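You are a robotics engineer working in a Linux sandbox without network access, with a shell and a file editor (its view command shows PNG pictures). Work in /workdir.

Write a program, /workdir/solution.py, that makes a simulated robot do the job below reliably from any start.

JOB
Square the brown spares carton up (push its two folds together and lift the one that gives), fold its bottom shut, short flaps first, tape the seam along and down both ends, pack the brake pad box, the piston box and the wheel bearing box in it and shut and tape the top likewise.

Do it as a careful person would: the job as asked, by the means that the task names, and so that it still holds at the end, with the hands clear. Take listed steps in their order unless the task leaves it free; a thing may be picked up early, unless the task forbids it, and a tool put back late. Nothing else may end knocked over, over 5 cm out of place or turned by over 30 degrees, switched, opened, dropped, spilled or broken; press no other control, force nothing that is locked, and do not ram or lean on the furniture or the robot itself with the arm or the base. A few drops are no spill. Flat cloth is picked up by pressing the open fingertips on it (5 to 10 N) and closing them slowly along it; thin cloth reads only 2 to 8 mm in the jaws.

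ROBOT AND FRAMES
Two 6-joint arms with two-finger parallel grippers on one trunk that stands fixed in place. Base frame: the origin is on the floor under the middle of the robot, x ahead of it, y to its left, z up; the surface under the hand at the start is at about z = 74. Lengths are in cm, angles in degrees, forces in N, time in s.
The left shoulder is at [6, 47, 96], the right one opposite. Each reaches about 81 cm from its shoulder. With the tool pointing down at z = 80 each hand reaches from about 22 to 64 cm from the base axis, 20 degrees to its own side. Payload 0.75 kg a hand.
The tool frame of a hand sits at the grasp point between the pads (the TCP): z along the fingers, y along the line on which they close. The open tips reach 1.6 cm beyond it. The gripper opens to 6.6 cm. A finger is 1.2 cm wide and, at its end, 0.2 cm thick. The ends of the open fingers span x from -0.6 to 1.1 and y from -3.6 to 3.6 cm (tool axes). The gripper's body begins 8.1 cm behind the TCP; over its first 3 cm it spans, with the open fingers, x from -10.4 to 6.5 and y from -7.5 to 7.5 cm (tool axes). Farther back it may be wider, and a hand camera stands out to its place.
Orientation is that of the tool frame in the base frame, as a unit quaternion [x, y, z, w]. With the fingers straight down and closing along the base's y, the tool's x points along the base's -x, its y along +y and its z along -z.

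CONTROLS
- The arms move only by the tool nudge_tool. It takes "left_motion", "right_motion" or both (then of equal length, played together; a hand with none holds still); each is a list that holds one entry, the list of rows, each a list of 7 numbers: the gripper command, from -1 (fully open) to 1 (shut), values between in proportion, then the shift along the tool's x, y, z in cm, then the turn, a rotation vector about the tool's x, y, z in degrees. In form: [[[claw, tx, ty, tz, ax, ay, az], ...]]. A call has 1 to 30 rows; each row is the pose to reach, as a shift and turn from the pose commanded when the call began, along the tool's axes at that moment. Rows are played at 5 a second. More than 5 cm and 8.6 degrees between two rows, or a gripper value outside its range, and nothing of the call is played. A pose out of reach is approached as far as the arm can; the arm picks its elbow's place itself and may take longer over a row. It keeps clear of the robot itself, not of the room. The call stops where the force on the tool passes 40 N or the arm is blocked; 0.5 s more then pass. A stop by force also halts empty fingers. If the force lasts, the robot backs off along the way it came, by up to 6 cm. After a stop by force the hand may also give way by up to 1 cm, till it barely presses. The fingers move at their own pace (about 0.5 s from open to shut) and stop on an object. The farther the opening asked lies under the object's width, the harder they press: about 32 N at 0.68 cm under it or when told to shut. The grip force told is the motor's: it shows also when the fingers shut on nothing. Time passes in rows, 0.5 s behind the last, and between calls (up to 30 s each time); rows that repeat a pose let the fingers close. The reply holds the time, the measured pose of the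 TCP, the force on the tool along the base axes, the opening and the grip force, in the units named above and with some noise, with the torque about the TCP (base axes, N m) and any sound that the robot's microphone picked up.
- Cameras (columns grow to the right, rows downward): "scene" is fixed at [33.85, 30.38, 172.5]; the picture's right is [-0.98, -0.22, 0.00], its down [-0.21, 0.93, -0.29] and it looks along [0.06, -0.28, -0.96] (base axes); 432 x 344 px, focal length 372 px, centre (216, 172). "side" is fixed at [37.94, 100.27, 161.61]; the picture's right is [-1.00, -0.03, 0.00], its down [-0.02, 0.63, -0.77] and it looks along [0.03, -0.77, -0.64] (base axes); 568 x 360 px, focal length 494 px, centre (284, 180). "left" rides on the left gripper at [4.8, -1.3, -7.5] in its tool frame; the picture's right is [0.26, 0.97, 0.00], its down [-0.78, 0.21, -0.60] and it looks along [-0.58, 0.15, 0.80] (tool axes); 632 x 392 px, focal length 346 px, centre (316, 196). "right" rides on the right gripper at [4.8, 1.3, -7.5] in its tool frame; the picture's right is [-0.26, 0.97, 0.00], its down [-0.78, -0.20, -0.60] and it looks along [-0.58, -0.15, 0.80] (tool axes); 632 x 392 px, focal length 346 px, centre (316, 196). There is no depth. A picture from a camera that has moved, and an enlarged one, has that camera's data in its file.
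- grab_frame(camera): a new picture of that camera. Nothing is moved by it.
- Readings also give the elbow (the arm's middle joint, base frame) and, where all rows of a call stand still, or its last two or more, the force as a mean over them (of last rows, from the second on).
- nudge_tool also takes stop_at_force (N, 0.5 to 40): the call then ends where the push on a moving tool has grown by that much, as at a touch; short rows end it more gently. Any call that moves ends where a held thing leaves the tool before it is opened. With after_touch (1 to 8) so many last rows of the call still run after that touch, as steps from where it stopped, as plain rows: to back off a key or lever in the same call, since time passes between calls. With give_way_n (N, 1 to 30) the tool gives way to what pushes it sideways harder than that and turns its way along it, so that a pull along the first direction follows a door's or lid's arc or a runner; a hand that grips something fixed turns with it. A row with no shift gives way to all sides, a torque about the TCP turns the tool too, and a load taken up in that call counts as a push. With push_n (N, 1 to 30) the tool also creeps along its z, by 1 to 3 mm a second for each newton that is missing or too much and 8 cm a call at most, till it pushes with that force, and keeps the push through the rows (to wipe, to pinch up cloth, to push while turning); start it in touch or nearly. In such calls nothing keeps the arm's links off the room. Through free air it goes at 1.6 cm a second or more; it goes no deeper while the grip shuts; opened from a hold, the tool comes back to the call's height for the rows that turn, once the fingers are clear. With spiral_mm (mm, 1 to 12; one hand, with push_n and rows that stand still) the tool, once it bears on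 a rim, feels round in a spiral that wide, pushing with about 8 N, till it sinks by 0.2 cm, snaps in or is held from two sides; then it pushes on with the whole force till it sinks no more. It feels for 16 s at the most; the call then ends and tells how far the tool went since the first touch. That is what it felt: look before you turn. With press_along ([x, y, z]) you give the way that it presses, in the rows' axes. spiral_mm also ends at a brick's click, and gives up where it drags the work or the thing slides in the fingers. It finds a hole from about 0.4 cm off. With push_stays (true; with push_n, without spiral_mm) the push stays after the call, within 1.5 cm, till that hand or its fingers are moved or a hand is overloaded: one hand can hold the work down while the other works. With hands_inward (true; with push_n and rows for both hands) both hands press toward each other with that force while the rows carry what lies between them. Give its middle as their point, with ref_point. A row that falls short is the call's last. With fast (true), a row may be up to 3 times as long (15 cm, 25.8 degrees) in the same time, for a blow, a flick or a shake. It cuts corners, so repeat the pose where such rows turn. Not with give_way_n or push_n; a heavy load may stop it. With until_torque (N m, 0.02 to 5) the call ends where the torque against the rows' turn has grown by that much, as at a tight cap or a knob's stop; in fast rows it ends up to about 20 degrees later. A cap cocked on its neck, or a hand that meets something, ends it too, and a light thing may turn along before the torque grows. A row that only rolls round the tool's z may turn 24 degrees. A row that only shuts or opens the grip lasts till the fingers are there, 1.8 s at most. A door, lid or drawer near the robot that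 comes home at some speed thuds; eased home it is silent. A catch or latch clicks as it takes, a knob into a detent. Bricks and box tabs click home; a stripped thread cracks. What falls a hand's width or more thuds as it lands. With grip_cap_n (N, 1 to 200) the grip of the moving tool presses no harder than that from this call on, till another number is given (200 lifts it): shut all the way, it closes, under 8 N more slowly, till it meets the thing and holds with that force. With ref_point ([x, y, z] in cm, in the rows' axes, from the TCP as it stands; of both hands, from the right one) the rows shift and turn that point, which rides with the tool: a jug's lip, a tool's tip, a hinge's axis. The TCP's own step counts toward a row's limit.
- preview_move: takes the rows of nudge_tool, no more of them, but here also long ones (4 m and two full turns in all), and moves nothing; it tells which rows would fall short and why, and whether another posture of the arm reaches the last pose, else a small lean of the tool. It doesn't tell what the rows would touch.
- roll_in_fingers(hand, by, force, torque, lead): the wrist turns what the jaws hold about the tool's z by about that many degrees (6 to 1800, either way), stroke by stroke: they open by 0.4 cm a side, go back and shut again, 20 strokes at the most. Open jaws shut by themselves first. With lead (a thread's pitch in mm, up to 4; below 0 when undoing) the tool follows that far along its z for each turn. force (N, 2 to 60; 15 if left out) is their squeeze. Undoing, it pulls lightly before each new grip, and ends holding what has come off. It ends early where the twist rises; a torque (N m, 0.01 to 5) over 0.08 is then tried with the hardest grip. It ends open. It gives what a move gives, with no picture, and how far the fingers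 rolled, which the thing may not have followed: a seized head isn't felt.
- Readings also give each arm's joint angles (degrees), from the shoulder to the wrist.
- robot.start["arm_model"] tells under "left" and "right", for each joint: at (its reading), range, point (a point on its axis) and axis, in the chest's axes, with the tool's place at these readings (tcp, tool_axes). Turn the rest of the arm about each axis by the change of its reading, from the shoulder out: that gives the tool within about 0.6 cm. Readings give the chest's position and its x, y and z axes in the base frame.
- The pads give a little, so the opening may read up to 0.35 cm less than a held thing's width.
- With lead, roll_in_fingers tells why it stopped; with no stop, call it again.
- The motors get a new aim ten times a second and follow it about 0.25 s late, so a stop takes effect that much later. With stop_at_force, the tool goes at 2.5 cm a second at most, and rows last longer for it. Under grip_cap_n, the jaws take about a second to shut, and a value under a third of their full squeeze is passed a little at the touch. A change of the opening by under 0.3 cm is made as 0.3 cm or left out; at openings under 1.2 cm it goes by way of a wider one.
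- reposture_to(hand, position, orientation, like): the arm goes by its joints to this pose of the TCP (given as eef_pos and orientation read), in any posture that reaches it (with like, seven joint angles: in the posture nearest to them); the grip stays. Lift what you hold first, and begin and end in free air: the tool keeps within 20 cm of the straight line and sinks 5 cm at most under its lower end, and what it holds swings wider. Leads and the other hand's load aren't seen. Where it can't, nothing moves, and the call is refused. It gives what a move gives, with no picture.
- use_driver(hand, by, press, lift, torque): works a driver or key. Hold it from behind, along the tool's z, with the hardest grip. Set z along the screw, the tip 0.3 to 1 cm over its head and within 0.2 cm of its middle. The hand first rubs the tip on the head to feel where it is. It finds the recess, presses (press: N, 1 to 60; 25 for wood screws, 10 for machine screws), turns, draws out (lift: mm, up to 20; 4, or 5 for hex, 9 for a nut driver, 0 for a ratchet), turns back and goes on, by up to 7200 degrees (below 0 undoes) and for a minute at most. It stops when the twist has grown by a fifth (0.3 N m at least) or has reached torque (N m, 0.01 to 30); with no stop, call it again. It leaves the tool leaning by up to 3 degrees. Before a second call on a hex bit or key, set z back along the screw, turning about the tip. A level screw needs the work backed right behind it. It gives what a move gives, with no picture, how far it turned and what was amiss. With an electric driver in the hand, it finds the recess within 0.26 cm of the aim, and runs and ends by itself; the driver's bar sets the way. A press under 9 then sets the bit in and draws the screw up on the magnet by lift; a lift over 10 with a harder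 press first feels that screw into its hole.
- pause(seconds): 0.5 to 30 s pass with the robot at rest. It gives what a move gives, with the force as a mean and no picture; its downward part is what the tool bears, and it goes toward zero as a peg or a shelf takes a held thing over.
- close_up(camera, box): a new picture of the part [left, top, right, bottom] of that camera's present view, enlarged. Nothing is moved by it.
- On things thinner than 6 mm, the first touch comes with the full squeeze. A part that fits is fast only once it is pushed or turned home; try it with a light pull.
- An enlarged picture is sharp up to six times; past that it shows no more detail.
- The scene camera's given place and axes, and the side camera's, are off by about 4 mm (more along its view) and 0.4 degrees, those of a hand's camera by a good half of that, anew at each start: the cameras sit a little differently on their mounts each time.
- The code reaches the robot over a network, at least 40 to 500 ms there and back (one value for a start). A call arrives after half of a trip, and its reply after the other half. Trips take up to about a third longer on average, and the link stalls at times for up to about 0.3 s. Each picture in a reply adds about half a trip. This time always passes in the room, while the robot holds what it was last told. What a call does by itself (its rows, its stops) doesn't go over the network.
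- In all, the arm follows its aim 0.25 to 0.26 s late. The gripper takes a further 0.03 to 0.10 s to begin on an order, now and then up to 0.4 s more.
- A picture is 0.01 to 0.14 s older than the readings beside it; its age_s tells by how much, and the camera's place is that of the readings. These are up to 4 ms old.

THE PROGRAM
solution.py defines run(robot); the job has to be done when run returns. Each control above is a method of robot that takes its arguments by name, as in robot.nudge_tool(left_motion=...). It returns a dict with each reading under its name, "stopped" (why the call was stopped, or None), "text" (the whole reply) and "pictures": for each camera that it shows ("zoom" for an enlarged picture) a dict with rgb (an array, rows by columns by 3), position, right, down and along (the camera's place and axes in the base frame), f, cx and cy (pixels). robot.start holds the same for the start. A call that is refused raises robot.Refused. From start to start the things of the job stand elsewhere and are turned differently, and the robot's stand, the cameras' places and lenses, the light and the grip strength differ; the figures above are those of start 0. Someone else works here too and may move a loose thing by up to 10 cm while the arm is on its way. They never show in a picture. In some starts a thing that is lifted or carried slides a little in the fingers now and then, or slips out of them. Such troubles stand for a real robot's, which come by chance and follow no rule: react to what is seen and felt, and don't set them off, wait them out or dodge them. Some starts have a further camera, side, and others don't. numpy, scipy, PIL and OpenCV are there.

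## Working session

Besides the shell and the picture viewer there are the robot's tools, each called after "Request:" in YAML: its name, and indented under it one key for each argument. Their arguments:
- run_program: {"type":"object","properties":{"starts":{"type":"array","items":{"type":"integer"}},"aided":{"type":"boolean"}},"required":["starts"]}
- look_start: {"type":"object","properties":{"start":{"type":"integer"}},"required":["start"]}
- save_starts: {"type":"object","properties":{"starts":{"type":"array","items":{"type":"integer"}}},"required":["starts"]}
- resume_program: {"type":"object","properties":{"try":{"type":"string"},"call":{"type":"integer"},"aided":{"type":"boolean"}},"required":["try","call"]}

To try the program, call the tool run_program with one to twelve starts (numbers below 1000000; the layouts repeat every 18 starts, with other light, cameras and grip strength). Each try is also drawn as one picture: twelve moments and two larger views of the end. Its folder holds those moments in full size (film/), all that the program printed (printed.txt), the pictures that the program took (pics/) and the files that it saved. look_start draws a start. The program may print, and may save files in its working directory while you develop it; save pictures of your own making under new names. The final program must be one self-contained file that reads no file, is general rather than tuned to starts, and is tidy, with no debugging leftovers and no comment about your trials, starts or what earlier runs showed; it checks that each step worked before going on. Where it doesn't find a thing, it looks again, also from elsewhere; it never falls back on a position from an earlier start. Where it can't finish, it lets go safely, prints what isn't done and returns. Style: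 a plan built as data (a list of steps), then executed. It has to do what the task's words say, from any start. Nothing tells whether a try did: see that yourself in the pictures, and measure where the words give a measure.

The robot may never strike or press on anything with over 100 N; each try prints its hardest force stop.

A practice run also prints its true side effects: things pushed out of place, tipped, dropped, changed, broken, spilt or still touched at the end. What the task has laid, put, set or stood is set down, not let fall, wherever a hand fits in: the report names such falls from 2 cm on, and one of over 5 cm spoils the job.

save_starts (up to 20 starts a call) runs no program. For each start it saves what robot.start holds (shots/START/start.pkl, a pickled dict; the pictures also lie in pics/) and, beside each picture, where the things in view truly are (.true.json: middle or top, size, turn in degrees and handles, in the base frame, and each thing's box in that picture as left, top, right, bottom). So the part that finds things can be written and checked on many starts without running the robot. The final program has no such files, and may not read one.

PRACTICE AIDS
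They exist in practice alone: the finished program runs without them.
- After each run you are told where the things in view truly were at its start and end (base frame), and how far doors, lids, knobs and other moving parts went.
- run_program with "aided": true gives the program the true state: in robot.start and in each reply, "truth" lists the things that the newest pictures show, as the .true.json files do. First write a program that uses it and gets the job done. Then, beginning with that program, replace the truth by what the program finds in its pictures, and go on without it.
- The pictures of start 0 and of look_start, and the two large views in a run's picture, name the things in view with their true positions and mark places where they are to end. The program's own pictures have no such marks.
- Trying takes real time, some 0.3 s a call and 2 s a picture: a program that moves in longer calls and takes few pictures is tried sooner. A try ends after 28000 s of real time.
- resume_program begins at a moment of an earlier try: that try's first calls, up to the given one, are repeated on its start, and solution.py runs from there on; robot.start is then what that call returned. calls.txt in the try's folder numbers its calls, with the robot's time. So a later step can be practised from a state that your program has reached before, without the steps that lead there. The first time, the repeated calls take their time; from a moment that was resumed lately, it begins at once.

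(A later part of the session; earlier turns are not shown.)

```bash
cd /workdir && cat src/a_geom.py src/b_arm.py
```

```text
import math
from collections import namedtuple
from functools import partial

import cv2
import numpy as np
from scipy.sparse.csgraph import dijkstra
from scipy.spatial.transform import Rotation

# --------------------------------------------------------------------------- geometry
X, Y, Z = np.eye(3)


class Trouble(Exception):
    """A step could not be done."""


def vec(*values):
    return np.array(values, float)


def unit(v):
    return np.asarray(v, float) / np.linalg.norm(v)


def cross(a, b):
    return np.array([a[1] * b[2] - a[2] * b[1], a[2] * b[0] - a[0] * b[2], a[0] * b[1] - a[1] * b[0]])


def sin(degrees):
    return math.sin(math.radians(degrees))


def cos(degrees):
    return math.cos(math.radians(degrees))


def heading(v):
    return math.degrees(math.atan2(v[1], v[0]))


def wrap(degrees, period=360):
    return (degrees + period / 2) % period - period / 2


def turn(axis, degrees):
    return cv2.Rodrigues(unit(axis) * math.radians(degrees))[0]


def turn_by(vector):
    """Rotation matrix of a rotation vector in degrees."""
    return cv2.Rodrigues(np.radians(np.asarray(vector, float)))[0]


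def turn_of(R):
    """Rotation vector, in degrees, of a rotation matrix."""
    return np.degrees(Rotation.from_matrix(R).as_rotvec())


def about_y(degrees):
    c, s = cos(degrees), sin(degrees)
    return np.array([[c, 0, s], [0, 1, 0], [-s, 0, c]])


def about_z(degrees):
    c, s = cos(degrees), sin(degrees)
    return np.array([[c, -s, 0], [s, c, 0], [0, 0, 1]])


def frame(z, x=None, y=None):
    """Axes with the given z, and with x or y as near as can be to the given one."""
    z = unit(z)
    if x is None:
        x = cross(y, z)
    x = unit(x - z * (x @ z))
    return np.column_stack([x, cross(z, x), z])


def leaning(toward, degrees):
    """Tool axes: fingers down, their tips ahead by that angle, the hand camera behind them."""
    toward = unit(toward)
    return frame(toward * sin(degrees) - Z * cos(degrees), x=-toward * cos(degrees) - Z * sin(degrees))


class Spot(namedtuple('Spot', 'middle along')):
    """A place with a level direction."""

    @property
    def across(self):
        return cross(Z, self.along)

    @property
    def axes(self):
        return np.column_stack([self.along, self.across, Z])

    def at(self, along=0, across=0, up=0):
        return self.middle + self.axes @ (along, across, up)

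    def raised(self, up):
        return Spot(self.at(up=up), self.along)

    def toward(self, other, share):
        return Spot(self.middle + share * (other.middle - self.middle),
                    about_z(share * wrap(heading(other.along) - heading(self.along))) @ self.along)

    def near(self, other, distance, degrees):
        return (np.linalg.norm((self.middle - other.middle)[:2]) < distance
                and abs(wrap(heading(self.along) - heading(other.along))) < degrees)


def spot_at(x, y, direction, z):
    return Spot(vec(x, y, z), vec(cos(direction), sin(direction), 0))

# --------------------------------------------------------------------------- arms
HANDS = ('left', 'right')
SIDES = {'left': 1, 'right': -1}
OPEN, SHUT = -1.0, 1.0
TIP = vec(0.5, 0, 1.7)                      # middle of the shut fingertips, in tool axes
LIMITS = vec((-175, 175), (-104, 70), (2, 178), (-175, 175), (-105, 126), (-175, 175))
UPPER_ARM, FOREARM, WRIST = vec(6, 0, 30), 30.0, 20.0
SAG = vec(0, 0.16, 0.145, 0.7, 0.2, 0)      # degrees that each joint gives per N m of the arm's weight
GIVE = vec(0.9, 0.38, 0.29, 0.72, 0.45, 3)  # degrees that each joint gives per N m from outside
STICK = vec(0.16, 0.22, 0.43, 0.16, 0.22, 0.08)
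STICK_PER_LOAD = vec(0, 0.085, 0, 0, 0, 0)

# A waypoint: the point `at` of the tool goes to p, with the tool's axes R, pressing there with `force`.
Way = namedtuple('Way', 'p R claw force at', defaults=(None, None, None, None))


class Arm:
    """Kinematics of one arm, and the commands that bring its soft joints to a true pose."""

    def __init__(self, name, shoulder):
        self.name, self.shoulder = name, shoulder
        self.side = SIDES[name]
        self.offset = np.zeros(6)           # true joint angles less the readings
        self.shift = np.zeros(3)            # true place of the shoulder less the given one
        self.mount = np.zeros(6)            # the hand camera's error on its mount: turn and shift
        self.lean = np.zeros(6)             # the side from which each joint's friction was taken up
        self.trim = np.zeros(6)
        self.force = np.zeros(3)
        self.at = np.zeros(3)
        self.load = None                    # mass and middle, in tool axes, of what is held
        self.held = np.zeros((0, 4))        # its shape, as balls (middle and radius) in tool axes
        self.claw = OPEN
        self.read = self.aim = self.sent = None

    def links(self, q):
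        """Joint axes, points on them, the TCP and the tool's axes."""
        s = -self.side
        waist = about_z(s * q[0])
        shoulder = self.shoulder + self.shift
        elbow = shoulder + waist @ about_y(q[1]) @ UPPER_ARM
        fore = waist @ about_y(q[1] + q[2])
        wrist = elbow + FOREARM * fore[:, 2]
        rolled = fore @ about_z(s * q[3])
        R = rolled @ about_y(q[4]) @ about_z(s * q[5])
        axes = np.array([s * Z, waist[:, 1], waist[:, 1], s * fore[:, 2], rolled[:, 1], s * R[:, 2]])
        points = np.array([shoulder, shoulder, elbow, wrist, wrist, wrist])
        return axes, points, wrist + WRIST * R[:, 2], R

    def pose_of(self, q):
        return self.links(q)[2:]

    def postures(self, p, R):
        """The joint angles that reach a pose, whatever their limits."""
        s = -self.side
        w = p - WRIST * R[:, 2] - self.shoulder - self.shift
        a, d = np.linalg.norm(UPPER_ARM), np.linalg.norm(w)
        if not 5 < d < a + FOREARM - 0.01:
            return []
        crank = math.degrees(math.atan2(UPPER_ARM[0], UPPER_ARM[2]))
        bend = math.degrees(math.acos((d * d - a * a - FOREARM ** 2) / (2 * a * FOREARM)))
        rise = math.degrees(math.atan2(math.hypot(w[0], w[1]), w[2])
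                            - math.acos((d * d + a * a - FOREARM ** 2) / (2 * a * d)))
        M = (about_z(heading(w)) @ about_y(rise + bend)).T @ R
        pitch = math.degrees(math.acos(min(1.0, max(-1.0, M[2, 2]))))
        return [vec(s * heading(w), rise - crank, bend + crank, s * heading(k * M[:, 2]), k * pitch,
                    s * heading((-k * M[2, 0], k * M[2, 1]))) for k in (1, -1)]

    def nearest(self, p, R, q):
        options = [q + wrap(other - q) for other in self.postures(p, R)]
        return min(options, key=lambda other: np.abs(other - q).sum()) if options else None

    def room(self, q):
        """Degrees left before the nearest joint limit."""
        q = q - self.offset
        return min(np.min(q - LIMITS[:, 0]), np.min(LIMITS[:, 1] - q))

    @property
    def joints(self):
        return self.read + self.offset

    @property
    def pose(self):
        return self.pose_of(self.joints)

    def point(self, at):
        p, R = self.pose
        return p + R @ at

    def command_for(self, q, lean, force, at):
        """The pose to command so that the arm comes to rest at the true joint angles q."""
        axes, points, p, R = self.links(q)

        def torques(place, push):
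            return np.einsum('ij,ij->i', axes, np.cross(place - points, push)) / 100

        elbow, wrist = points[2], points[3]
        weight = np.zeros(6)
        for joints, mass, middle in ((2, 0.8, 0.3 * self.shoulder + 0.7 * elbow), (3, 0.73, 0.4 * elbow + 0.6 * wrist),
                                     (5, 0.12, wrist + 4 * R[:, 2]), (6, 0.6, wrist + R @ vec(-1, 0, 9.5))):
            weight[:joints] += torques(middle, -9.81 * mass * Z)[:joints]
        outside = torques(p + R @ at, -force)
        if self.load:
            outside += torques(p + R @ self.load[1], -9.81 * self.load[0] * Z)
        stick = STICK + STICK_PER_LOAD * np.abs(weight + outside)
        p, R = self.pose_of(q - self.offset - SAG * weight - GIVE * outside + lean * stick + self.trim)
        return p - self.shift, R


class Rig:
    """Both arms: turns waypoints into calls and keeps the books on what was commanded."""

    def __init__(self, robot):
        self.robot = robot
        self.arms = {hand: Arm(hand, vec(6, 47 * side, 96)) for hand, side in SIDES.items()}
        self.take(robot.start)
        for arm in self.arms.values():
            self.resync(arm)

    def take(self, reply):
        self.reply = reply
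        for hand, arm in self.arms.items():
            angles = reply[hand + '_joint angles']
            rough = vec(*angles[:2], *angles[3:])
            p, R = self.read_pose(hand)
            exact = arm.nearest(p + arm.shift, R, rough)
            arm.read = exact if exact is not None and np.abs(exact - rough).max() < 0.6 else rough
        return reply

    def read_pose(self, hand):
        return vec(*self.reply[hand + '_eef_pos']), Rotation.from_quat(self.reply[hand + '_orientation']).as_matrix()

    def resync(self, arm):
        arm.sent, arm.aim = self.read_pose(arm.name), arm.joints
        arm.trim, arm.lean, arm.force = np.zeros(6), np.zeros(6), np.zeros(3)

    def width(self, hand):
        return self.reply[hand + '_gripper_width']

    def rows_through(self, paths, speed, spin, begin=None):
        """For each hand the rows (joints, claw, force, at) through its waypoints; the hands keep in step."""
        rows = {hand: [] for hand in paths}
        now = {hand: (arm.aim if begin is None else begin, arm.claw, arm.force, arm.at)
               for hand, arm in self.arms.items() if hand in paths}
        for leg in range(max(map(len, paths.values()))):
            legs, count = {}, 1
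            for hand, ways in paths.items():
                way = ways[leg] if leg < len(ways) else Way(None, force=now[hand][2], at=now[hand][3])
                at = np.zeros(3) if way.at is None else way.at
                p, R = self.arms[hand].pose_of(now[hand][0])
                start = p + R @ at
                shift = np.zeros(3) if way.p is None else way.p - start
                twist = np.zeros(3) if way.R is None else turn_of(way.R @ R.T)
                travel = np.linalg.norm(shift) + np.linalg.norm(at) * math.radians(np.linalg.norm(twist))
                count = max(count, math.ceil(travel / speed), math.ceil(np.linalg.norm(twist) / spin))
                legs[hand] = way, at, start, R, shift, twist
            for hand, (way, at, start, R, shift, twist) in legs.items():
                arm, (q, claw, force, _) = self.arms[hand], now[hand]
                claw = claw if way.claw is None else way.claw
                goal = np.zeros(3) if way.force is None else way.force
                for k in np.arange(1, count + 1) / count:
                    axes = turn_by(k * twist) @ R
                    q = arm.nearest(start + k * shift - axes @ at, axes, q)
                    if q is None or arm.room(q) < 1.5:
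                        raise Trouble(f'the {hand} arm cannot reach {np.round(start + k * shift)}')
                    rows[hand].append((q, claw, force + k * (goal - force), at))
                now[hand] = rows[hand][-1]
        return rows

    def move(self, paths, speed=3.0, spin=6.0, hold=0, **options):
        """Moves the hands through their waypoints, in cm and degrees a row."""
        rows = self.rows_through(paths, speed, spin)
        self.play({hand: steps + steps[-1:] * hold for hand, steps in rows.items()}, **options)

    def glide(self, hand, goals, step=4.0):
        """Turns the joints evenly from goal to goal, which is safe where the wrist passes through straight."""
        arm, rows = self.arms[hand], []
        q = arm.aim
        for goal in np.atleast_2d(goals):
            count = max(1, math.ceil(np.abs(goal - q).max() / step))
            rows += [(q + k / count * (goal - q), arm.claw, np.zeros(3), np.zeros(3)) for k in range(1, count + 1)]
            q = goal
        self.play({hand: rows})

    def play(self, rows, **options):
        poses = {}
        for hand, steps in rows.items():
            arm, poses[hand] = self.arms[hand], []
            for q, claw, force, at in steps:
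                arm.lean = np.clip(arm.lean + (q - arm.aim) / 0.08, -1, 1)
                arm.aim, arm.claw, arm.force, arm.at = q, claw, force, at
                poses[hand].append((*arm.command_for(q, arm.lean, force, at), claw))
        self.send(poses, **options)

    def send(self, poses, **options):
        """Sends commanded poses, split where a step would be too long for one row."""
        steps, last = [], {hand: self.arms[hand].sent for hand in poses}
        for row in zip(*poses.values()):
            goal = dict(zip(poses, row))
            twist = {hand: turn_of(goal[hand][1] @ last[hand][1].T) for hand in goal}
            count = math.ceil(max(max(np.linalg.norm(goal[hand][0] - last[hand][0]) / 4.8,
                                      np.linalg.norm(twist[hand]) / 8.3, 0.1) for hand in goal))
            for k in np.arange(1, count + 1) / count:
                steps.append({hand: (last[hand][0] + k * (p - last[hand][0]), turn_by(k * twist[hand]) @ last[hand][1], claw)
                              for hand, (p, _, claw) in goal.items()})
            last = goal
        for first in range(0, len(steps), 30):
            batch, motion = steps[first:first + 30], {}
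            for hand in poses:
                p0, R0 = self.arms[hand].sent
                motion[hand + '_motion'] = [[[float(v) for v in (claw, *R0.T @ (p - p0), *turn_of(R0.T @ R))]
                                             for p, R, claw in (step[hand] for step in batch)]]
                self.arms[hand].sent = batch[-1][hand][:2]
            reply = self.take(self.robot.nudge_tool(**motion, **options))
            if reply['stopped'] or 'out of reach' in reply['text']:
                for hand in HANDS if reply['stopped'] else poses:
                    self.resync(self.arms[hand])
                raise Trouble(f"a move ended early: {reply['stopped'] or 'out of reach'}")

    def settle(self, *hands, within=0.15, tries=3):
        """Trims the commands of hands in free air until they stand where they were sent."""
        for _ in range(tries):
            rows = {}
            for hand in hands:
                arm = self.arms[hand]
                p, R = arm.pose_of(arm.aim)
                if np.linalg.norm(p + R @ arm.at - arm.point(arm.at)) > within:
                    miss = arm.aim - arm.joints
                    onward = miss * arm.lean > 0
                    arm.trim = arm.trim + np.where(onward, 0.8, 0.5) * miss
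                    arm.lean = np.where(np.abs(miss) > 0.1, np.sign(miss), arm.lean)
                    rows[hand] = [(arm.aim, arm.claw, arm.force, arm.at)]
            if not rows:
                return
            self.play(rows)

    def swing(self, hand, q):
        """Takes an arm by its joints to the true joint angles q."""
        arm = self.arms[hand]
        arm.trim, arm.force, arm.at = np.zeros(6), np.zeros(3), np.zeros(3)
        arm.lean = np.clip((q - arm.aim) / 0.08, -1, 1)
        p, R = arm.command_for(q, arm.lean, arm.force, arm.at)
        like = [float(v) for v in (*q[:2], 0, *q[2:])]
        reply = self.take(self.robot.reposture_to(hand=hand, position=p.tolist(), like=like,
                                                  orientation=Rotation.from_matrix(R).as_quat().tolist()))
        arm.sent, arm.aim = (p, R), q
        if reply['stopped'] or np.abs(arm.joints - q).max() > 8:
            self.resync(arm)
            raise Trouble(f'the {hand} arm did not reach its posture')
```

```bash
cd /workdir && cat src/c_room.py src/e_poses.py
```

```text
# --------------------------------------------------------------------------- keeping clear
Block = namedtuple('Block', 'middle axes half')
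HAND_BALLS = vec(*[(0, y, -8.4, 2.3) for y in (-5.6, -2.8, 0, 2.8, 5.6)], (5, -1.5, -8, 1.8), (5, 1.5, -8, 1.8),
                 (-8.8, 0, -11.2, 3.2), (-5.5, 0, -11.5, 3), (0, 0, -12, 3.5), (0, 0, -16, 3.5), (0, 0, -20, 3.7))
FINGER_BALLS = vec((0.5, 0.1, 1.2, 0.55), (0.3, 0.4, -0.3, 1.0), (0.1, 0.9, -2.2, 1.6), (0, 1.3, -4.8, 2.4))
JOINT_COST = vec(1, 1, 0.8, 0.4, 0.5, 0.3)


def claw_for(gap):
    return 1 - gap / 3.3


def balls_of(arm, q, claw):
    """Middles and radii of balls that cover the hand, what it holds and the forearm."""
    _, points, p, R = arm.links(q)
    finger = FINGER_BALLS + (0, 1.65 * (1 - claw), 0, 0)
    balls = np.vstack([finger, finger * (1, -1, 1, 1), HAND_BALLS, arm.held])
    fore = points[2] + np.linspace(0, 0.85, 6)[:, None] * (points[3] - points[2])
    return np.vstack([p + balls[:, :3] @ R.T, fore]), np.r_[balls[:, 3], [3.6] * 6]


class Mover(Rig):
    """Moves the arms round the things in the room."""

    def __init__(self, robot):
        super().__init__(robot)
        self.blocks = {'table': [Block(vec(50, 0, 44), np.eye(3), vec(80, 150, 30))],
                       'platform': [Block(vec(-3, 0, 63), np.eye(3), vec(21, 90, 20))]}
        self.dice = np.random.default_rng(0)

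    def gauge(self, hand, skip=(), claw=None):
        """A function that tells how far an arm, at given joint angles, is from everything else."""
        arm, other = self.arms[hand], self.arms[HANDS[hand == 'left']]
        middle, axes, half = map(np.array, zip(*[block for name, blocks in self.blocks.items() if name not in skip
                                                 for block in blocks]))
        others, sizes = balls_of(other, other.aim, other.claw)

        def clearance(q):
            points, radii = balls_of(arm, q, arm.claw if claw is None else claw)
            out = np.abs((points - middle[:, None]) @ axes) - half[:, None]
            gap = (np.linalg.norm(np.maximum(out, 0), axis=2) + np.minimum(out.max(2), 0) - radii).min()
            if other.name in skip:
                return gap
            return min(gap, (np.linalg.norm(points[:, None] - others, axis=2) - radii[:, None] - sizes).min() - 1)
        return clearance

    def route(self, hand, goal, margin=2.0, skip=()):
        """Joint angles to pass on a free way to the goal."""
        arm, clearance = self.arms[hand], self.gauge(hand, skip)
        ends = [(q, clearance(q)) for q in (arm.aim, goal)]

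        def free(q):
            need = min(margin, *(gap - 0.15 + 0.08 * np.abs((q - end) * JOINT_COST).max() for end, gap in ends))
            return clearance(q) > need

        def free_between(a, b):
            count = math.ceil(np.abs((b - a) * JOINT_COST).max() / 1.2) + 1
            return all(free(a + k / count * (b - a)) for k in self.dice.permutation(count))

        nodes = [arm.aim, goal]
        for q in (arm.aim, goal):
            p, R = arm.pose_of(q)
            for back, up in ((0, 5), (0, 12), (0, 22), (5, 0), (5, 10)):
                near = arm.nearest(p - back * R[:, 2] + up * Z, R, q)
                if near is not None and arm.room(near) > 3 and free(near):
                    nodes.append(near)
        blocked, known = set(), set()
        for spread in (15, 25, 35, 50):
            for share in self.dice.random(60):
                q = arm.aim + share * (goal - arm.aim) + spread * self.dice.normal(size=6) - vec(0, 15, 0, 0, 0, 0)
                if arm.room(q) > 5 and arm.links(q)[1][3, 0] > 14 and free(q):
                    nodes.append(q)
            cost = 8 + np.linalg.norm((np.array(nodes)[:, None] - nodes) * JOINT_COST, axis=2)
            while True:
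                for a, b in blocked:
                    cost[a, b] = cost[b, a] = 0
                before, path = dijkstra(cost, indices=0, return_predecessors=True)[1], [1]
                while path[-1] > 0:
                    path.append(before[path[-1]])
                if path[-1] < 0:
                    break
                for a, b in zip(path, path[1:]):
                    if (a, b) not in known:
                        (known if free_between(nodes[a], nodes[b]) else blocked).add((a, b))
                    if (a, b) in blocked:
                        break
                else:
                    return [nodes[k] for k in path[-2::-1]]
        raise Trouble(f'no free way for the {hand} arm')

    def travel(self, hand, goal, step=5.0, **options):
        """Takes an arm through free air to the given joint angles."""
        arm = self.arms[hand]
        for _ in range(3):
            self.glide(hand, self.route(hand, goal, **options), step)
            if np.abs(arm.joints - goal).max() < 8:
                return
            self.resync(arm)
        raise Trouble(f'the {hand} arm did not reach its posture')

    def posture_for(self, hand, ways, skip=()):
        """The joint angles at the first waypoint from which the arm gets best through all of them."""
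        arm, first, options = self.arms[hand], ways[0], []
        clearance = self.gauge(hand, (*skip, *HANDS), first.claw)
        for q in arm.postures(first.p - (0 if first.at is None else first.R @ first.at), first.R):
            try:
                path = np.array([q] + [row[0] for row in self.rows_through({hand: ways}, 2, 6, q)[hand]])
            except Trouble:
                continue
            if min(map(clearance, path)) > -0.5:
                cramped = max(0, 12 - min(map(arm.room, path))) + max(0, np.abs(np.diff(path, axis=0)).max() - 12)
                options.append((np.abs((q - arm.aim) * JOINT_COST).sum() + 30 * cramped, q))
        if not options:
            raise Trouble(f'the {hand} arm has no room at {np.round(first.p)}')
        return min(options, key=lambda option: option[0])[1]

    def get_ready(self, paths, skip=(), **options):
        """Takes each hand to its first waypoint, in a posture that suits the rest."""
        goals = {hand: self.posture_for(hand, ways, skip) for hand, ways in paths.items()}
        for hand, ways in paths.items():
            if ways[0].claw is not None:
                self.arms[hand].claw = ways[0].claw
            self.travel(hand, goals[hand], **options)

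# --------------------------------------------------------------------------- poses of the hands at the work
LEAD = vec(0, 0, 1.7)                       # the front corner of leaning fingertips
PAD = vec(0.8, 0, 1.7)                      # where leaning fingertips bear on something level


def between_hands(spot, height, roll=0, gap=0, push=0, lean=86):
    """Both hands with spread fingertips on the carton's short walls, rolled about its length."""
    return {hand: Way(spot.at(-side * (10.9 + gap), 0, height), turn(-spot.along, roll) @ leaning(side * spot.along, lean),
                      claw_for(3.3), side * push * spot.along, TIP) for hand, side in SIDES.items()}


def astride(body, flap, angle, reach, lift=0, push=0, roll=0, gap=6.6):
    """Both open hands astride the ends of a long flap (-1 front, 1 back), the inner fingertip on the short flap."""
    ways = {}
    for hand, side in SIDES.items():
        inward = side * body.along
        normal, outward = Z * sin(angle) - inward * cos(angle), inward * sin(angle) + Z * cos(angle)
        R = leaning(inward, 55)
        outer = flap * np.sign(R[:, 1] @ body.across)
        ways[hand] = Way(body.at(-side * 10.67, flap * 2.48, 4.7) + reach * outward + (0.3 + lift) * normal,
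                         R @ about_z(outer * roll), claw_for(gap), -push * normal, vec(0.6, -outer * (gap / 2 + 0.1), 1.7))
    return ways


def on_long_flap(body, flap, along, reach, angle, lift=0, push=0):
    """A point on the outside of a long flap, and a push there."""
    inward = -flap * body.across
    normal, outward = Z * sin(angle) - inward * cos(angle), inward * sin(angle) + Z * cos(angle)
    return body.at(along, flap * 7.68, 5.05) + reach * outward + (0.25 + lift) * normal, -push * normal


def holding(body, along=-0.5, across=1.6, lift=0, push=15, brace=0):
    """The shut left fingers, camera up, lying across the seam from the front."""
    R = leaning(body.along * sin(18) + body.across * cos(18), 63) @ about_z(180)
    return Way(body.at(along, across, 5.3 + lift), R, SHUT, brace * body.along - push * Z, LEAD)


class Grip:
    """The tape gun in the right hand. Its own axes run from the handle to the roller, to the roll's side, and across."""
    MASS, ROLLER = 0.4, vec(23.75, -3.55, 0)
    BALLS = vec(*[(u, 0, 0, 1.9) for u in (-4.5, -1.5, 1.5, 4.5)], (8, 0, -1.5, 2.6), (17, -1, -1.5, 2.6), (20, -2, -1.5, 2.2),
                *[(12 + 2.6 * cos(a), 2.95 + 2.6 * sin(a), 0, 3.2) for a in range(0, 360, 60)],
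                *[(23, -3, w, 1.7) for w in (-1.6, 0, 1.6)])

    def __init__(self, handle, pivot):
        self.handle, self.pivot = handle, pivot
        u = vec(-cos(pivot), 0, sin(pivot))
        self.axes = np.column_stack([u, Y, cross(u, Y)])
        self.roller = handle + self.axes @ self.ROLLER
        self.load = self.MASS, handle + self.axes @ vec(11, 1.5, 0)
        self.balls = np.c_[handle + self.BALLS[:, :3] @ self.axes.T, self.BALLS[:, 3]]

    def way(self, p, travel, slant, force=None):
        """The roller at p and the handle ahead of it by the slant; the gun's give in the fingers is allowed for."""
        force = np.zeros(3) if force is None else force
        u, v = -Z * cos(slant) - travel * sin(slant), Z * sin(slant) - travel * cos(slant)
        R = np.column_stack([u, v, cross(u, v)]) @ self.axes.T
        moment = (cross(R @ self.roller, -force) + cross(R @ self.load[1], -9.81 * self.MASS * Z)) @ cross(u, v) / 100
        give = turn(self.axes[:, 2], np.sign(moment) * np.interp(abs(moment), [0, 0.5, 0.9, 1.3, 2.5], [0, 1.8, 5.5, 7, 8]))
        return Way(p, R @ give.T, SHUT, force, give @ self.roller)
```

```bash
cd /workdir && cat src/f_job.py dev/dev4.py dev/e50.py
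```

```text
# --------------------------------------------------------------------------- the job
FLAT_PLACE, TAPE_PLACE, PACK_PLACE = (41, -8, -90), (40.5, -16, -101), (40.5, 2, -90)
ON_FLAPS, ON_BOTTOM = 12.55, 5.35           # height of the middle of the walls
PIVOT, GRASP = 105, 1.6                     # the gun's angle in the fingers, and where they take its handle


class Job(Watcher):
    def both(self, stages, **options):
        self.move({hand: [stage[hand] for stage in stages] for hand in HANDS}, **options)

    def ready_both(self, stages):
        self.get_ready({hand: [stage[hand] for stage in stages] for hand in HANDS}, ('carton',))
        self.settle(*HANDS)

    def place(self, where):
        return spot_at(*where, self.level)

    def carry(self, goal, heights, rolls=(0, 0), lift=0, lean=86):
        """Takes the carton between both hands to the goal, rolling it about its length on the way."""
        start = self.carton

        def at(share, up, gap=0, push=6):
            height, roll = (a + share * (b - a) for a, b in (heights, rolls))
            return between_hands(start.toward(goal, share), height + up, roll, gap, push, lean)

        take = [at(0, 0, 3.5, 0), at(0, 0, 1, 0), at(0, 0, 0, 0), at(0, 0)]
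        bring = [at(share, lift) for share in np.linspace(0, 1, 7)]
        leave = [at(1, 0.1), at(1, 0.1, 0, 0), at(1, 0.1, 3.5, 0)]
        self.ready_both(take + bring + leave)
        self.both(take[1:], speed=0.7, hold=3)
        self.both(bring, speed=1.5, spin=5)
        self.both(leave[:1], speed=0.8, hold=1)
        self.both(leave[1:], speed=0.8)
        self.carton = goal

    def fold_flaps(self, height, flap, shorts_down):
        """Folds the short flaps in and, holding them there, creases one long flap down over them."""
        body = self.carton.raised(height)
        if shorts_down:
            come = [astride(body, flap, 90, -4, 3.5), astride(body, flap, 90, 2.5, 1.5)]
        else:
            come = [astride(body, flap, 0, 5.5, 4), astride(body, flap, 0, 5.5, 1), astride(body, flap, 0, 5.5)]
            come += [astride(body, flap, angle, reach, 0, 15 / reach) for angle, reach in
                     ((8, 5.5), (20, 5.5), (35, 5.5), (50, 5.2), (65, 4.5), (80, 3.7), (92, 3))]

        def down(roll=0, gap=6.6):
            return astride(body, flap, 100, 2.5, 0, 6, roll, gap)

        crease = [down(roll) for roll in range(0, 81, 10)] + [down(80, gap) for gap in (6.2, 5.7, 5.2, 4.8, 4.4)]
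        leave = [down(80, 5.5), down(80), down(40), down(), astride(body, flap, 90, 2.5, 1.5), astride(body, flap, 90, -4, 3.5)]
        self.ready_both(come + crease + leave)
        self.both(come[1:], speed=0.8)
        self.both(crease, speed=0.8, spin=5, hold=3)
        self.both(leave, speed=1.2, spin=6)

    def shut_flaps(self, height):
        """Presses both long flaps flat; the left hand stays to hold them."""
        body = self.carton.raised(height)

        def back(angle, lift=0, push=0):
            p, force = on_long_flap(body, 1, 5.5, 5, angle, lift, push)
            return Way(p, leaning(-body.along, 45), SHUT, force, PAD)

        def front(angle, lift=0, push=0):
            p, force = on_long_flap(body, -1, -0.5, 6, angle, lift, push)
            return holding(body)._replace(p=p, force=force)

        come = {'left': [front(25, 4), front(30, 0.5)], 'right': [back(25, 4), back(28, 1)]}
        first = [back(angle, 0, push) for angle, push in ((30, 0.5), (40, 1.5), (52, 2.5), (65, 3.5), (78, 4), (90, 6))]
        second = [front(angle, 0, push) for angle, push in ((38, 1), (50, 2), (63, 3), (75, 3.5), (85, 3.5))]
        second += [holding(body, lift=0.5, push=3), holding(body, push=8), holding(body)]
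        leave = [back(90), back(90, 3), back(90, 8)]
        self.get_ready({'left': come['left'] + second, 'right': come['right'] + first + leave}, ('carton',))
        self.settle(*HANDS)
        self.move(come, speed=1.2)
        self.move({'right': first}, speed=0.8)
        self.move({'left': second}, speed=0.7, hold=1)
        self.move({'right': leave}, speed=1.5)

    def over_gun(self, tilt, lean, up=0):
        """The hand on the gun's handle while the gun stands on its nose, tilted up by that angle."""
        length = 24.75 - GRASP
        p = self.gun.at(GRASP + length * (1 - cos(tilt)) + 2.9 * sin(tilt), 0, length * sin(tilt) + 2.9 * cos(tilt) + up)
        return Way(p, leaning(self.gun.along, lean))

    def take_gun(self):
        """Lifts the gun by its handle, so that it swings down in the fingers and hangs from them."""
        arm = self.arms['right']
        come = [self.over_gun(0, 4, 7)._replace(claw=OPEN), self.over_gun(0, 4, 0.2)]
        rise = [self.over_gun(tilt, 4 + tilt / 2, 0.2) for tilt in (10, 20, 30, 40, 50, 58)] + [self.over_gun(58, 34, 6)]
        self.get_ready({'right': come + rise}, ('gun',))
        self.settle('right')
        self.move({'right': come[1:]}, speed=1.5)
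        self.move({'right': [Way(None, claw=SHUT)]}, hold=4, grip_cap_n=200)
        self.blocks['gun'] = []
        arm.load = 0.2, np.zeros(3)
        self.move({'right': rise}, speed=1.8)
        self.find_grip()
        if self.grip.pivot < PIVOT - 3:
            self.move({'right': [self.over_gun(58, 34 + PIVOT - self.grip.pivot, 6)]}, spin=2, hold=2)
            self.find_grip()

    def return_gun(self):
        """Stands the gun on its nose where it lay, and lays it down."""
        arm = self.arms['right']
        lean = self.grip.pivot - 64
        self.move({'right': [self.over_gun(64, lean, 7), self.over_gun(64, lean, 1)]}, speed=2, spin=4)
        arm.load, arm.held = (0.2, np.zeros(3)), np.zeros((0, 4))
        self.move({'right': [self.over_gun(tilt, 4 + (lean - 4) * tilt / 64, 0.2) for tilt in (55, 45, 35, 25, 15, 6, 0)]},
                  speed=1.5)
        arm.load = None
        self.move({'right': [Way(None, claw=OPEN)]}, hold=3)
        self.move({'right': [self.over_gun(0, 4, 8)]}, speed=2)

    def roller(self, body, along, up, slant, push=(0, 0), across=0):
        """The roller's middle, measured from the middle of the seam."""
        return self.grip.way(body.at(along, across, 5.25 + up), body.along, slant, push[0] * body.along + push[1] * Z)

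    def tape(self, height):
        body = self.carton.raised(height)
        roller = partial(self.roller, body)
        self.move({'right': [roller(26, 0, 20, across=7), roller(15, 3, 35, across=9), roller(0, 3, 45, across=11),
                             roller(-14, 3, 45, across=9), roller(-15, 2, 38), roller(-13.8, -1, 28), roller(-13, -4.8, 18)]})
        self.mark('wall')
        self.move({'right': [roller(-11.85, -4.8, 18), roller(-11.85, -4.8, 18, (4, 0)), roller(-11.85, -4.8, 18, (9, 0))],
                   'left': [holding(body), holding(body, brace=-1), holding(body, brace=-3.5)]}, speed=0.4, hold=4)
        self.mark('stick')
        self.move({'right': [roller(-11.85, -4, 18, (7.5, 2)), roller(-11.85, -1.2, 23, (7, 3))]}, speed=0.4)
        self.mark('up')
        self.move({'right': [roller(-11.85, -0.2, 24, (4, 2)), roller(-11.6, 0.8, 24, (3, 0.5)), roller(-10.6, 1, 24, (2, -1)),
                             roller(-9, 1, 24, (1.5, -2.5))],
                   'left': [holding(body, brace=-1.5), holding(body), holding(body), holding(body)]}, speed=0.3)
        self.mark('edge')
        self.move({'left': [holding(body, push=0), holding(body, 0, 0.5, 0.8, 0), holding(body, 1, -6.2, 0.8, 0),
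                            holding(body, 1, -6.2, 0, 11)]}, speed=1)
        self.mark('band')
        self.move({'right': [roller(-8, 1, 24, (4, -8)), roller(0, 1, 27, (4, -8)), roller(8, 1, 34, (4, -8))],
                   'left': [holding(body, 1, -6.2, 0, 11, -1.5)]*3}, speed=0.6)
        self.mark('top')
        self.move({'left': [holding(body, 1, -6.2, 0, 0), holding(body, 0, -6.2, 1, 0), holding(body, -2, 0.5, 1, 0),
                            holding(body, -2, 0.5)]}, speed=1)
        self.move({'right': [roller(9.5, 1, 40, (2.5, -5)), roller(10.6, 1, 46, (1.2, -2.5))]}, speed=0.4, spin=2)
        self.mark('far')
        self.move({'right': [roller(11.5, 0.7, 50, (0, -2)), roller(11.85, -0.3, 52, (-2, -1.5)), roller(11.85, -1.2, 54, (-4, -2))]},
                  speed=0.3)
        self.mark('over')
        for depth in (2, 3.5, 5, 6.5):
            self.move({'right': [roller(11.85, -depth, 54, (-7, -3))], 'left': [holding(body, -2, 0.5, brace=3)]}, speed=0.4)
            self.mark(f'down{depth}')
        for slant in (46, 38, 30, 24):
            self.move({'right': [roller(11.85, -6.5, slant, (-5, -1))], 'left': [holding(body, -2, 0.5, brace=2)]}, speed=0.8, spin=2)
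            self.mark(f'cut{slant}')
        self.move({'right': [roller(11.85, -6.5, 26), roller(14.5, -5.5, 26), roller(19, 1, 18)],
                   'left': [holding(body, -2, 0.5)] * 3}, speed=1)
        self.move({'left': [holding(body, -2, 0.5, 0, 0), holding(body, -2, 0, 9, 0)]}, speed=1.5)
# ---------------------------------------------------------------- dev helpers
import pickle, os, sys, time, traceback
from PIL import Image
np.set_printoptions(precision=2, suppress=True, linewidth=160)
_LOG = open('log.txt', 'w')
def print(*a): _LOG.write(' '.join(str(x) for x in a) + '\n'); _LOG.flush()
def fm(v, n=1): return '(' + ' '.join(f'{x:.{n}f}' for x in np.ravel(v)).replace('-0 ', '0 ') + ')'
FROM = None
OFF0 = {'left': vec(-0.71, -0.24, 0.40, 1.09, 1.81, -0.28), 'right': vec(-0.48, 0.08, -0.09, 3.37, 0.12, -1.55)}
COMMON0 = vec(0.65, -0.35, -0.1)
SHIFT0 = {'left': vec(0.07, 0.22, 0.05) + COMMON0, 'right': vec(-0.02, -0.25, -0.01) + COMMON0}
MOUNT0 = {'left': vec(-0.03, -0.02, -0.01, 0.09, 0.15, 0.09), 'right': vec(0.33, 0.10, 0.02, 0.30, -0.19, -0.50)}
CAMS = {'left': (vec(4.8, -1.3, -7.5), frame(vec(-0.58, 0.15, 0.80), x=vec(0.26, 0.97, 0))),
        'right': (vec(4.8, 1.3, -7.5), frame(vec(-0.58, -0.15, 0.80), x=vec(-0.26, 0.97, 0)))}
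def _box(x0, x1, y0, y1, z0, z1, n=4):
    return np.array([(x, y, z) for x in np.linspace(x0, x1, n) for y in np.linspace(y0, y1, n + 2) for z in (z0, z1)])
BODY = np.vstack([_box(-2, 2, -7.5, 7.5, -7.2, -9.7), _box(-11.4, -4, -2.5, 2.5, -9, -13.3), _box(4.2, 6.2, -3, 3, -7, -9), _box(-3, 3, -3, 3, -12, -20), _box(-2.8, 2.8, -2.6, 2.6, -4.6, -7)])
def boxdist(P, c, R, half):
    d = np.abs((P - c) @ R) - half
    return np.linalg.norm(np.maximum(d, 0), axis=1) + np.minimum(d.max(1), 0)
class Dev(Mover):
    def __init__(s, robot):
        s.truth = {}; s.hist = {}; s.mem = {}; s.ready = False; s.ignore = set()
        super().__init__(robot)
        if FROM:
            s.hist = pickle.load(open(f'/workdir/runs/{FROM}/state.pkl', 'rb')); t = robot.start['clock']
            k = min(s.hist, key=lambda x: abs(x - t)); arms, tr, s.mem = pickle.loads(s.hist[k]); s.truth = {**tr, **s.truth}
            for h in HANDS: s.arms[h].__dict__.update(arms[h])
            s.__dict__.update(s.mem.get('job',{})); s.hist = {a: v for a, v in s.hist.items() if a <= k}; print('resumed', t, k); s.take(robot.start)
        else:
            for h in HANDS: s.arms[h].offset = OFF0[h].copy(); s.arms[h].shift = SHIFT0[h]; s.arms[h].mount = MOUNT0[h]; s.resync(s.arms[h])
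        s.ready = True
    def note(s, r):
        for t in r.get('truth', []) or []: s.truth[t['name'].replace('brown spares carton', 'C')] = t
        ex = [f'{k}={r[k]}' for k in r if 'cx and cy' not in k and not k.startswith(('stops so', 'left_', 'right_', 'chest', 'left joints', 'right joints')) and k not in ('stopped', 'text', 'clock', 'truth', 'pictures', 'arm_model', 'taken')]
        if ex: print('   >>', r.get('clock'), ex)
    def take(s, r):
        s.note(r); return super().take(r)
    def save(s):
        s.mem['job']={k:v for k,v in s.__dict__.items() if k not in ('robot','reply','hist','arms','mem','truth','update')}
        s.hist[s.reply['clock']] = pickle.dumps(({h: dict(a.__dict__) for h, a in s.arms.items()}, s.truth, s.mem)); pickle.dump(s.hist, open('state.pkl', 'wb'))
    def send(s, poses, **o):
        try: super().send(poses, **o)
        finally: s.save()
    def swing(s, h, q):
        super().swing(h, q); s.save()
    def update(s):
        I=np.eye(3)
        for n, t in s.truth.items():
            if 'size' not in t or 'centre' not in t or n.startswith('C'): continue
            c = vec(*t['centre']); Rt = about_z(t['yaw'])
            if 'gun' in n: s.blocks['gun'] = [Block(c + Rt @ vec(2.6, 1.25, 0), Rt, vec(4.8, 4.8, 2.9)), Block(c + Rt @ vec(-9.4, -1.7, 0), Rt, vec(6, 1.1, 1.6)), Block(c + Rt @ vec(12, -4, 0), Rt, vec(3.4, 2.3, 2.9))] if c[2] < 79 else []
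            elif n == 'leaflet': s.blocks[n] = [Block(c - 2.7 * Rt[:, 1] * np.sign(Rt[0, 1]), Rt @ turn(X, -28 if (Rt @ Y)[0] > 0 else 28), vec(21, 0.2, 15))]
            else: s.blocks[n] = [Block(c, Rt, vec(*t['size']) / 2)]
    def cblock(s, M, eL, top):
        s.blocks['carton'] = [Block(vec(M[0], M[1], (74 + top) / 2), np.column_stack([eL, cross(Z, eL), Z]), vec(10.9, 7.9, (top - 74) / 2))]
    def go(s, left=None, right=None, **k): s.move({h: w for h, w in (('left', left), ('right', right)) if w}, **k)
    def jump(s, h, p, R, at=None, flip=None):
        a = s.arms[h]; p = np.asarray(p, float) - (0 if at is None else R @ at)
        c = [q for q in a.postures(p, R) if a.room(q) > 2 and (flip is None or (q[4] < 0) == flip)]
        if not c: raise Trouble(f'no ik {h} {fm(p)} {a.postures(p, R)}')
        s.swing(h, min(c, key=lambda q: np.abs(q - a.aim).sum()))
    def ik(s, h, p, R, at=None):
        a = s.arms[h]; p = np.asarray(p, float) - (0 if at is None else R @ at)
        c = [q for q in a.postures(p, R) if a.room(q) > 2]
        if not c: raise Trouble(f'no ik {h} {fm(p)} {a.postures(p, R)}')
        return min(c, key=lambda q: np.abs(q - a.aim).sum())
    def pic(s, cam, name=None, box=None):
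        r = s.robot.grab_frame(camera=cam) if box is None else s.robot.close_up(camera=cam, box=[int(b) for b in box]); s.note(r)
        p = r['pictures'][cam if box is None else 'zoom']
        if name: Image.fromarray(p['rgb']).save(name + '.png')
        return p
    def zoom(s, cam, Xp, half, name=None):
        p = s.mem.get(cam) if cam in ('scene', 'side') else None
        if p is None: p = s.mem[cam] = {k: (v.shape if k == 'rgb' else v) for k, v in s.pic(cam).items()}
        d = np.asarray(Xp) - p['position']; z = d @ p['along']; u = p['cx'] + p['f'] * (d @ p['right']) / z; v = p['cy'] + p['f'] * (d @ p['down']) / z
        H, W = p['rgb'][:2]; r = half * p['f'] / z; rw = r * W / H
        return s.pic(cam, name, [max(0, u - rw), max(0, v - r), min(W, u + rw), min(H, v + r)])
    def snap(s, name, Xp=(42, 0, 82), half=25):
        s.zoom('scene', Xp, half, name + 'a'); s.zoom('side', Xp, half, name + 'b')
    def state(s, tag='', hands=''):
        T = s.truth; o = f'[{s.reply["clock"]:.1f}] {tag} '
        if 'C' in T: o += f"C{fm(T['C']['centre'])} y{T['C']['yaw']:.0f} t{T['C']['tilt']} "
        o += 'W' + fm([T['C ' + k]['now'] for k in ('left wall', 'right wall') if 'C ' + k in T][:1], 1)
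        for e in ('bottom', 'top'):
            o += ' ' + e[0] + fm([T.get(f'C {k} {e} flap', {'now': np.nan})['now'] for k in ('left', 'right', 'front', 'back')], 0)
        for h in hands:
            h = {'l': 'left', 'r': 'right'}[h]; a = s.arms[h]; p, R = a.pose_of(a.aim); m = a.point(a.at)
            o += f" |{h[0]}{fm(m)} e{fm(m - p - R @ a.at)} F{fm(s.reply.get(h + '_mean force', s.reply[h + '_contact_force']), 0)}"
        print(o.replace('-0)', '0)'))
    def cframe(s):
        T = s.truth['C']; c = vec(*T['centre']); c[2] = 74; eL = about_z(T['yaw'])[:, 0]
        return c, eL, cross(Z, eL)
def look_pose(h, cam, target, down):
    R = frame(np.asarray(target, float) - cam, y=np.asarray(down, float)) @ CAMS[h][1].T
    return np.asarray(cam, float) - R @ CAMS[h][0], R

class Watcher(Dev):
    level=74.0
    def find_grip(s):
        s.pic('right','grip%d'%s.reply['clock']); H,C,t=gunframe(s); p,R=s.arms['right'].pose; h=R.T@(H-p); d=R.T@(C-H); h[1]=0
        s.grip=s.mem['grip']=Grip(h,math.degrees(math.atan2(d[2],-d[0]))); gunrel(s)
        s.arms['right'].load=s.grip.load; s.arms['right'].held=s.grip.balls
    def see(s,top,tag=None):
        s.zoom('scene',s.mem.get('M',vec(40,-8,82)),24,tag); M,eL,eW=uframe(s); s.carton=Spot(M,eL); s.mem['M']=M+8*Z; s.update(); s.cblock(M,eL,74+top); s.state(tag or '')
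    def mark(s,tag):
        s.n=getattr(s,'n',0)+1; r=s.arms['right'].point(s.grip.roller); s.zoom('scene' if r[1]<-10 else 'side',r,11,f'm{s.n:02d}{tag}'); s.state(tag,'lr')
        r,u,v,w=roller_true(s); M,eL,eW=sframe(s); d=r-M-5.25*Z
        print('      roller',fm((d@eL,d@eW,d[2]),1),'phi %.0f'%math.degrees(math.atan2(-u@eL,-u[2])),'side %.0f'%math.degrees(math.asin(u@eW)),'M',s.reply['right_moment'])
FROM='077_start0'
def main(b):
    b.see(10.6); [b.blocks.pop(n,0) for n in ('piston box','brake pad box','wheel bearing box')]
    H,C,t=gunframe(b); b.gun=spot_at(H[0],H[1],t['yaw'],74); b.take_gun(); b.zoom('scene',(45,-35,92),25,'a5')
    b.tape(ON_BOTTOM); b.return_gun(); b.see(10.6,'z0'); print(b.truth['red tape gun'])
    p,R=look_pose('right',b.carton.at(28,0,22),b.carton.at(11,0,7),-Z); b.travel('right',b.ik('right',p,R)); b.pic('right','z1'); b.zoom('side',b.carton.at(-11,0,8),10,'z2')
```

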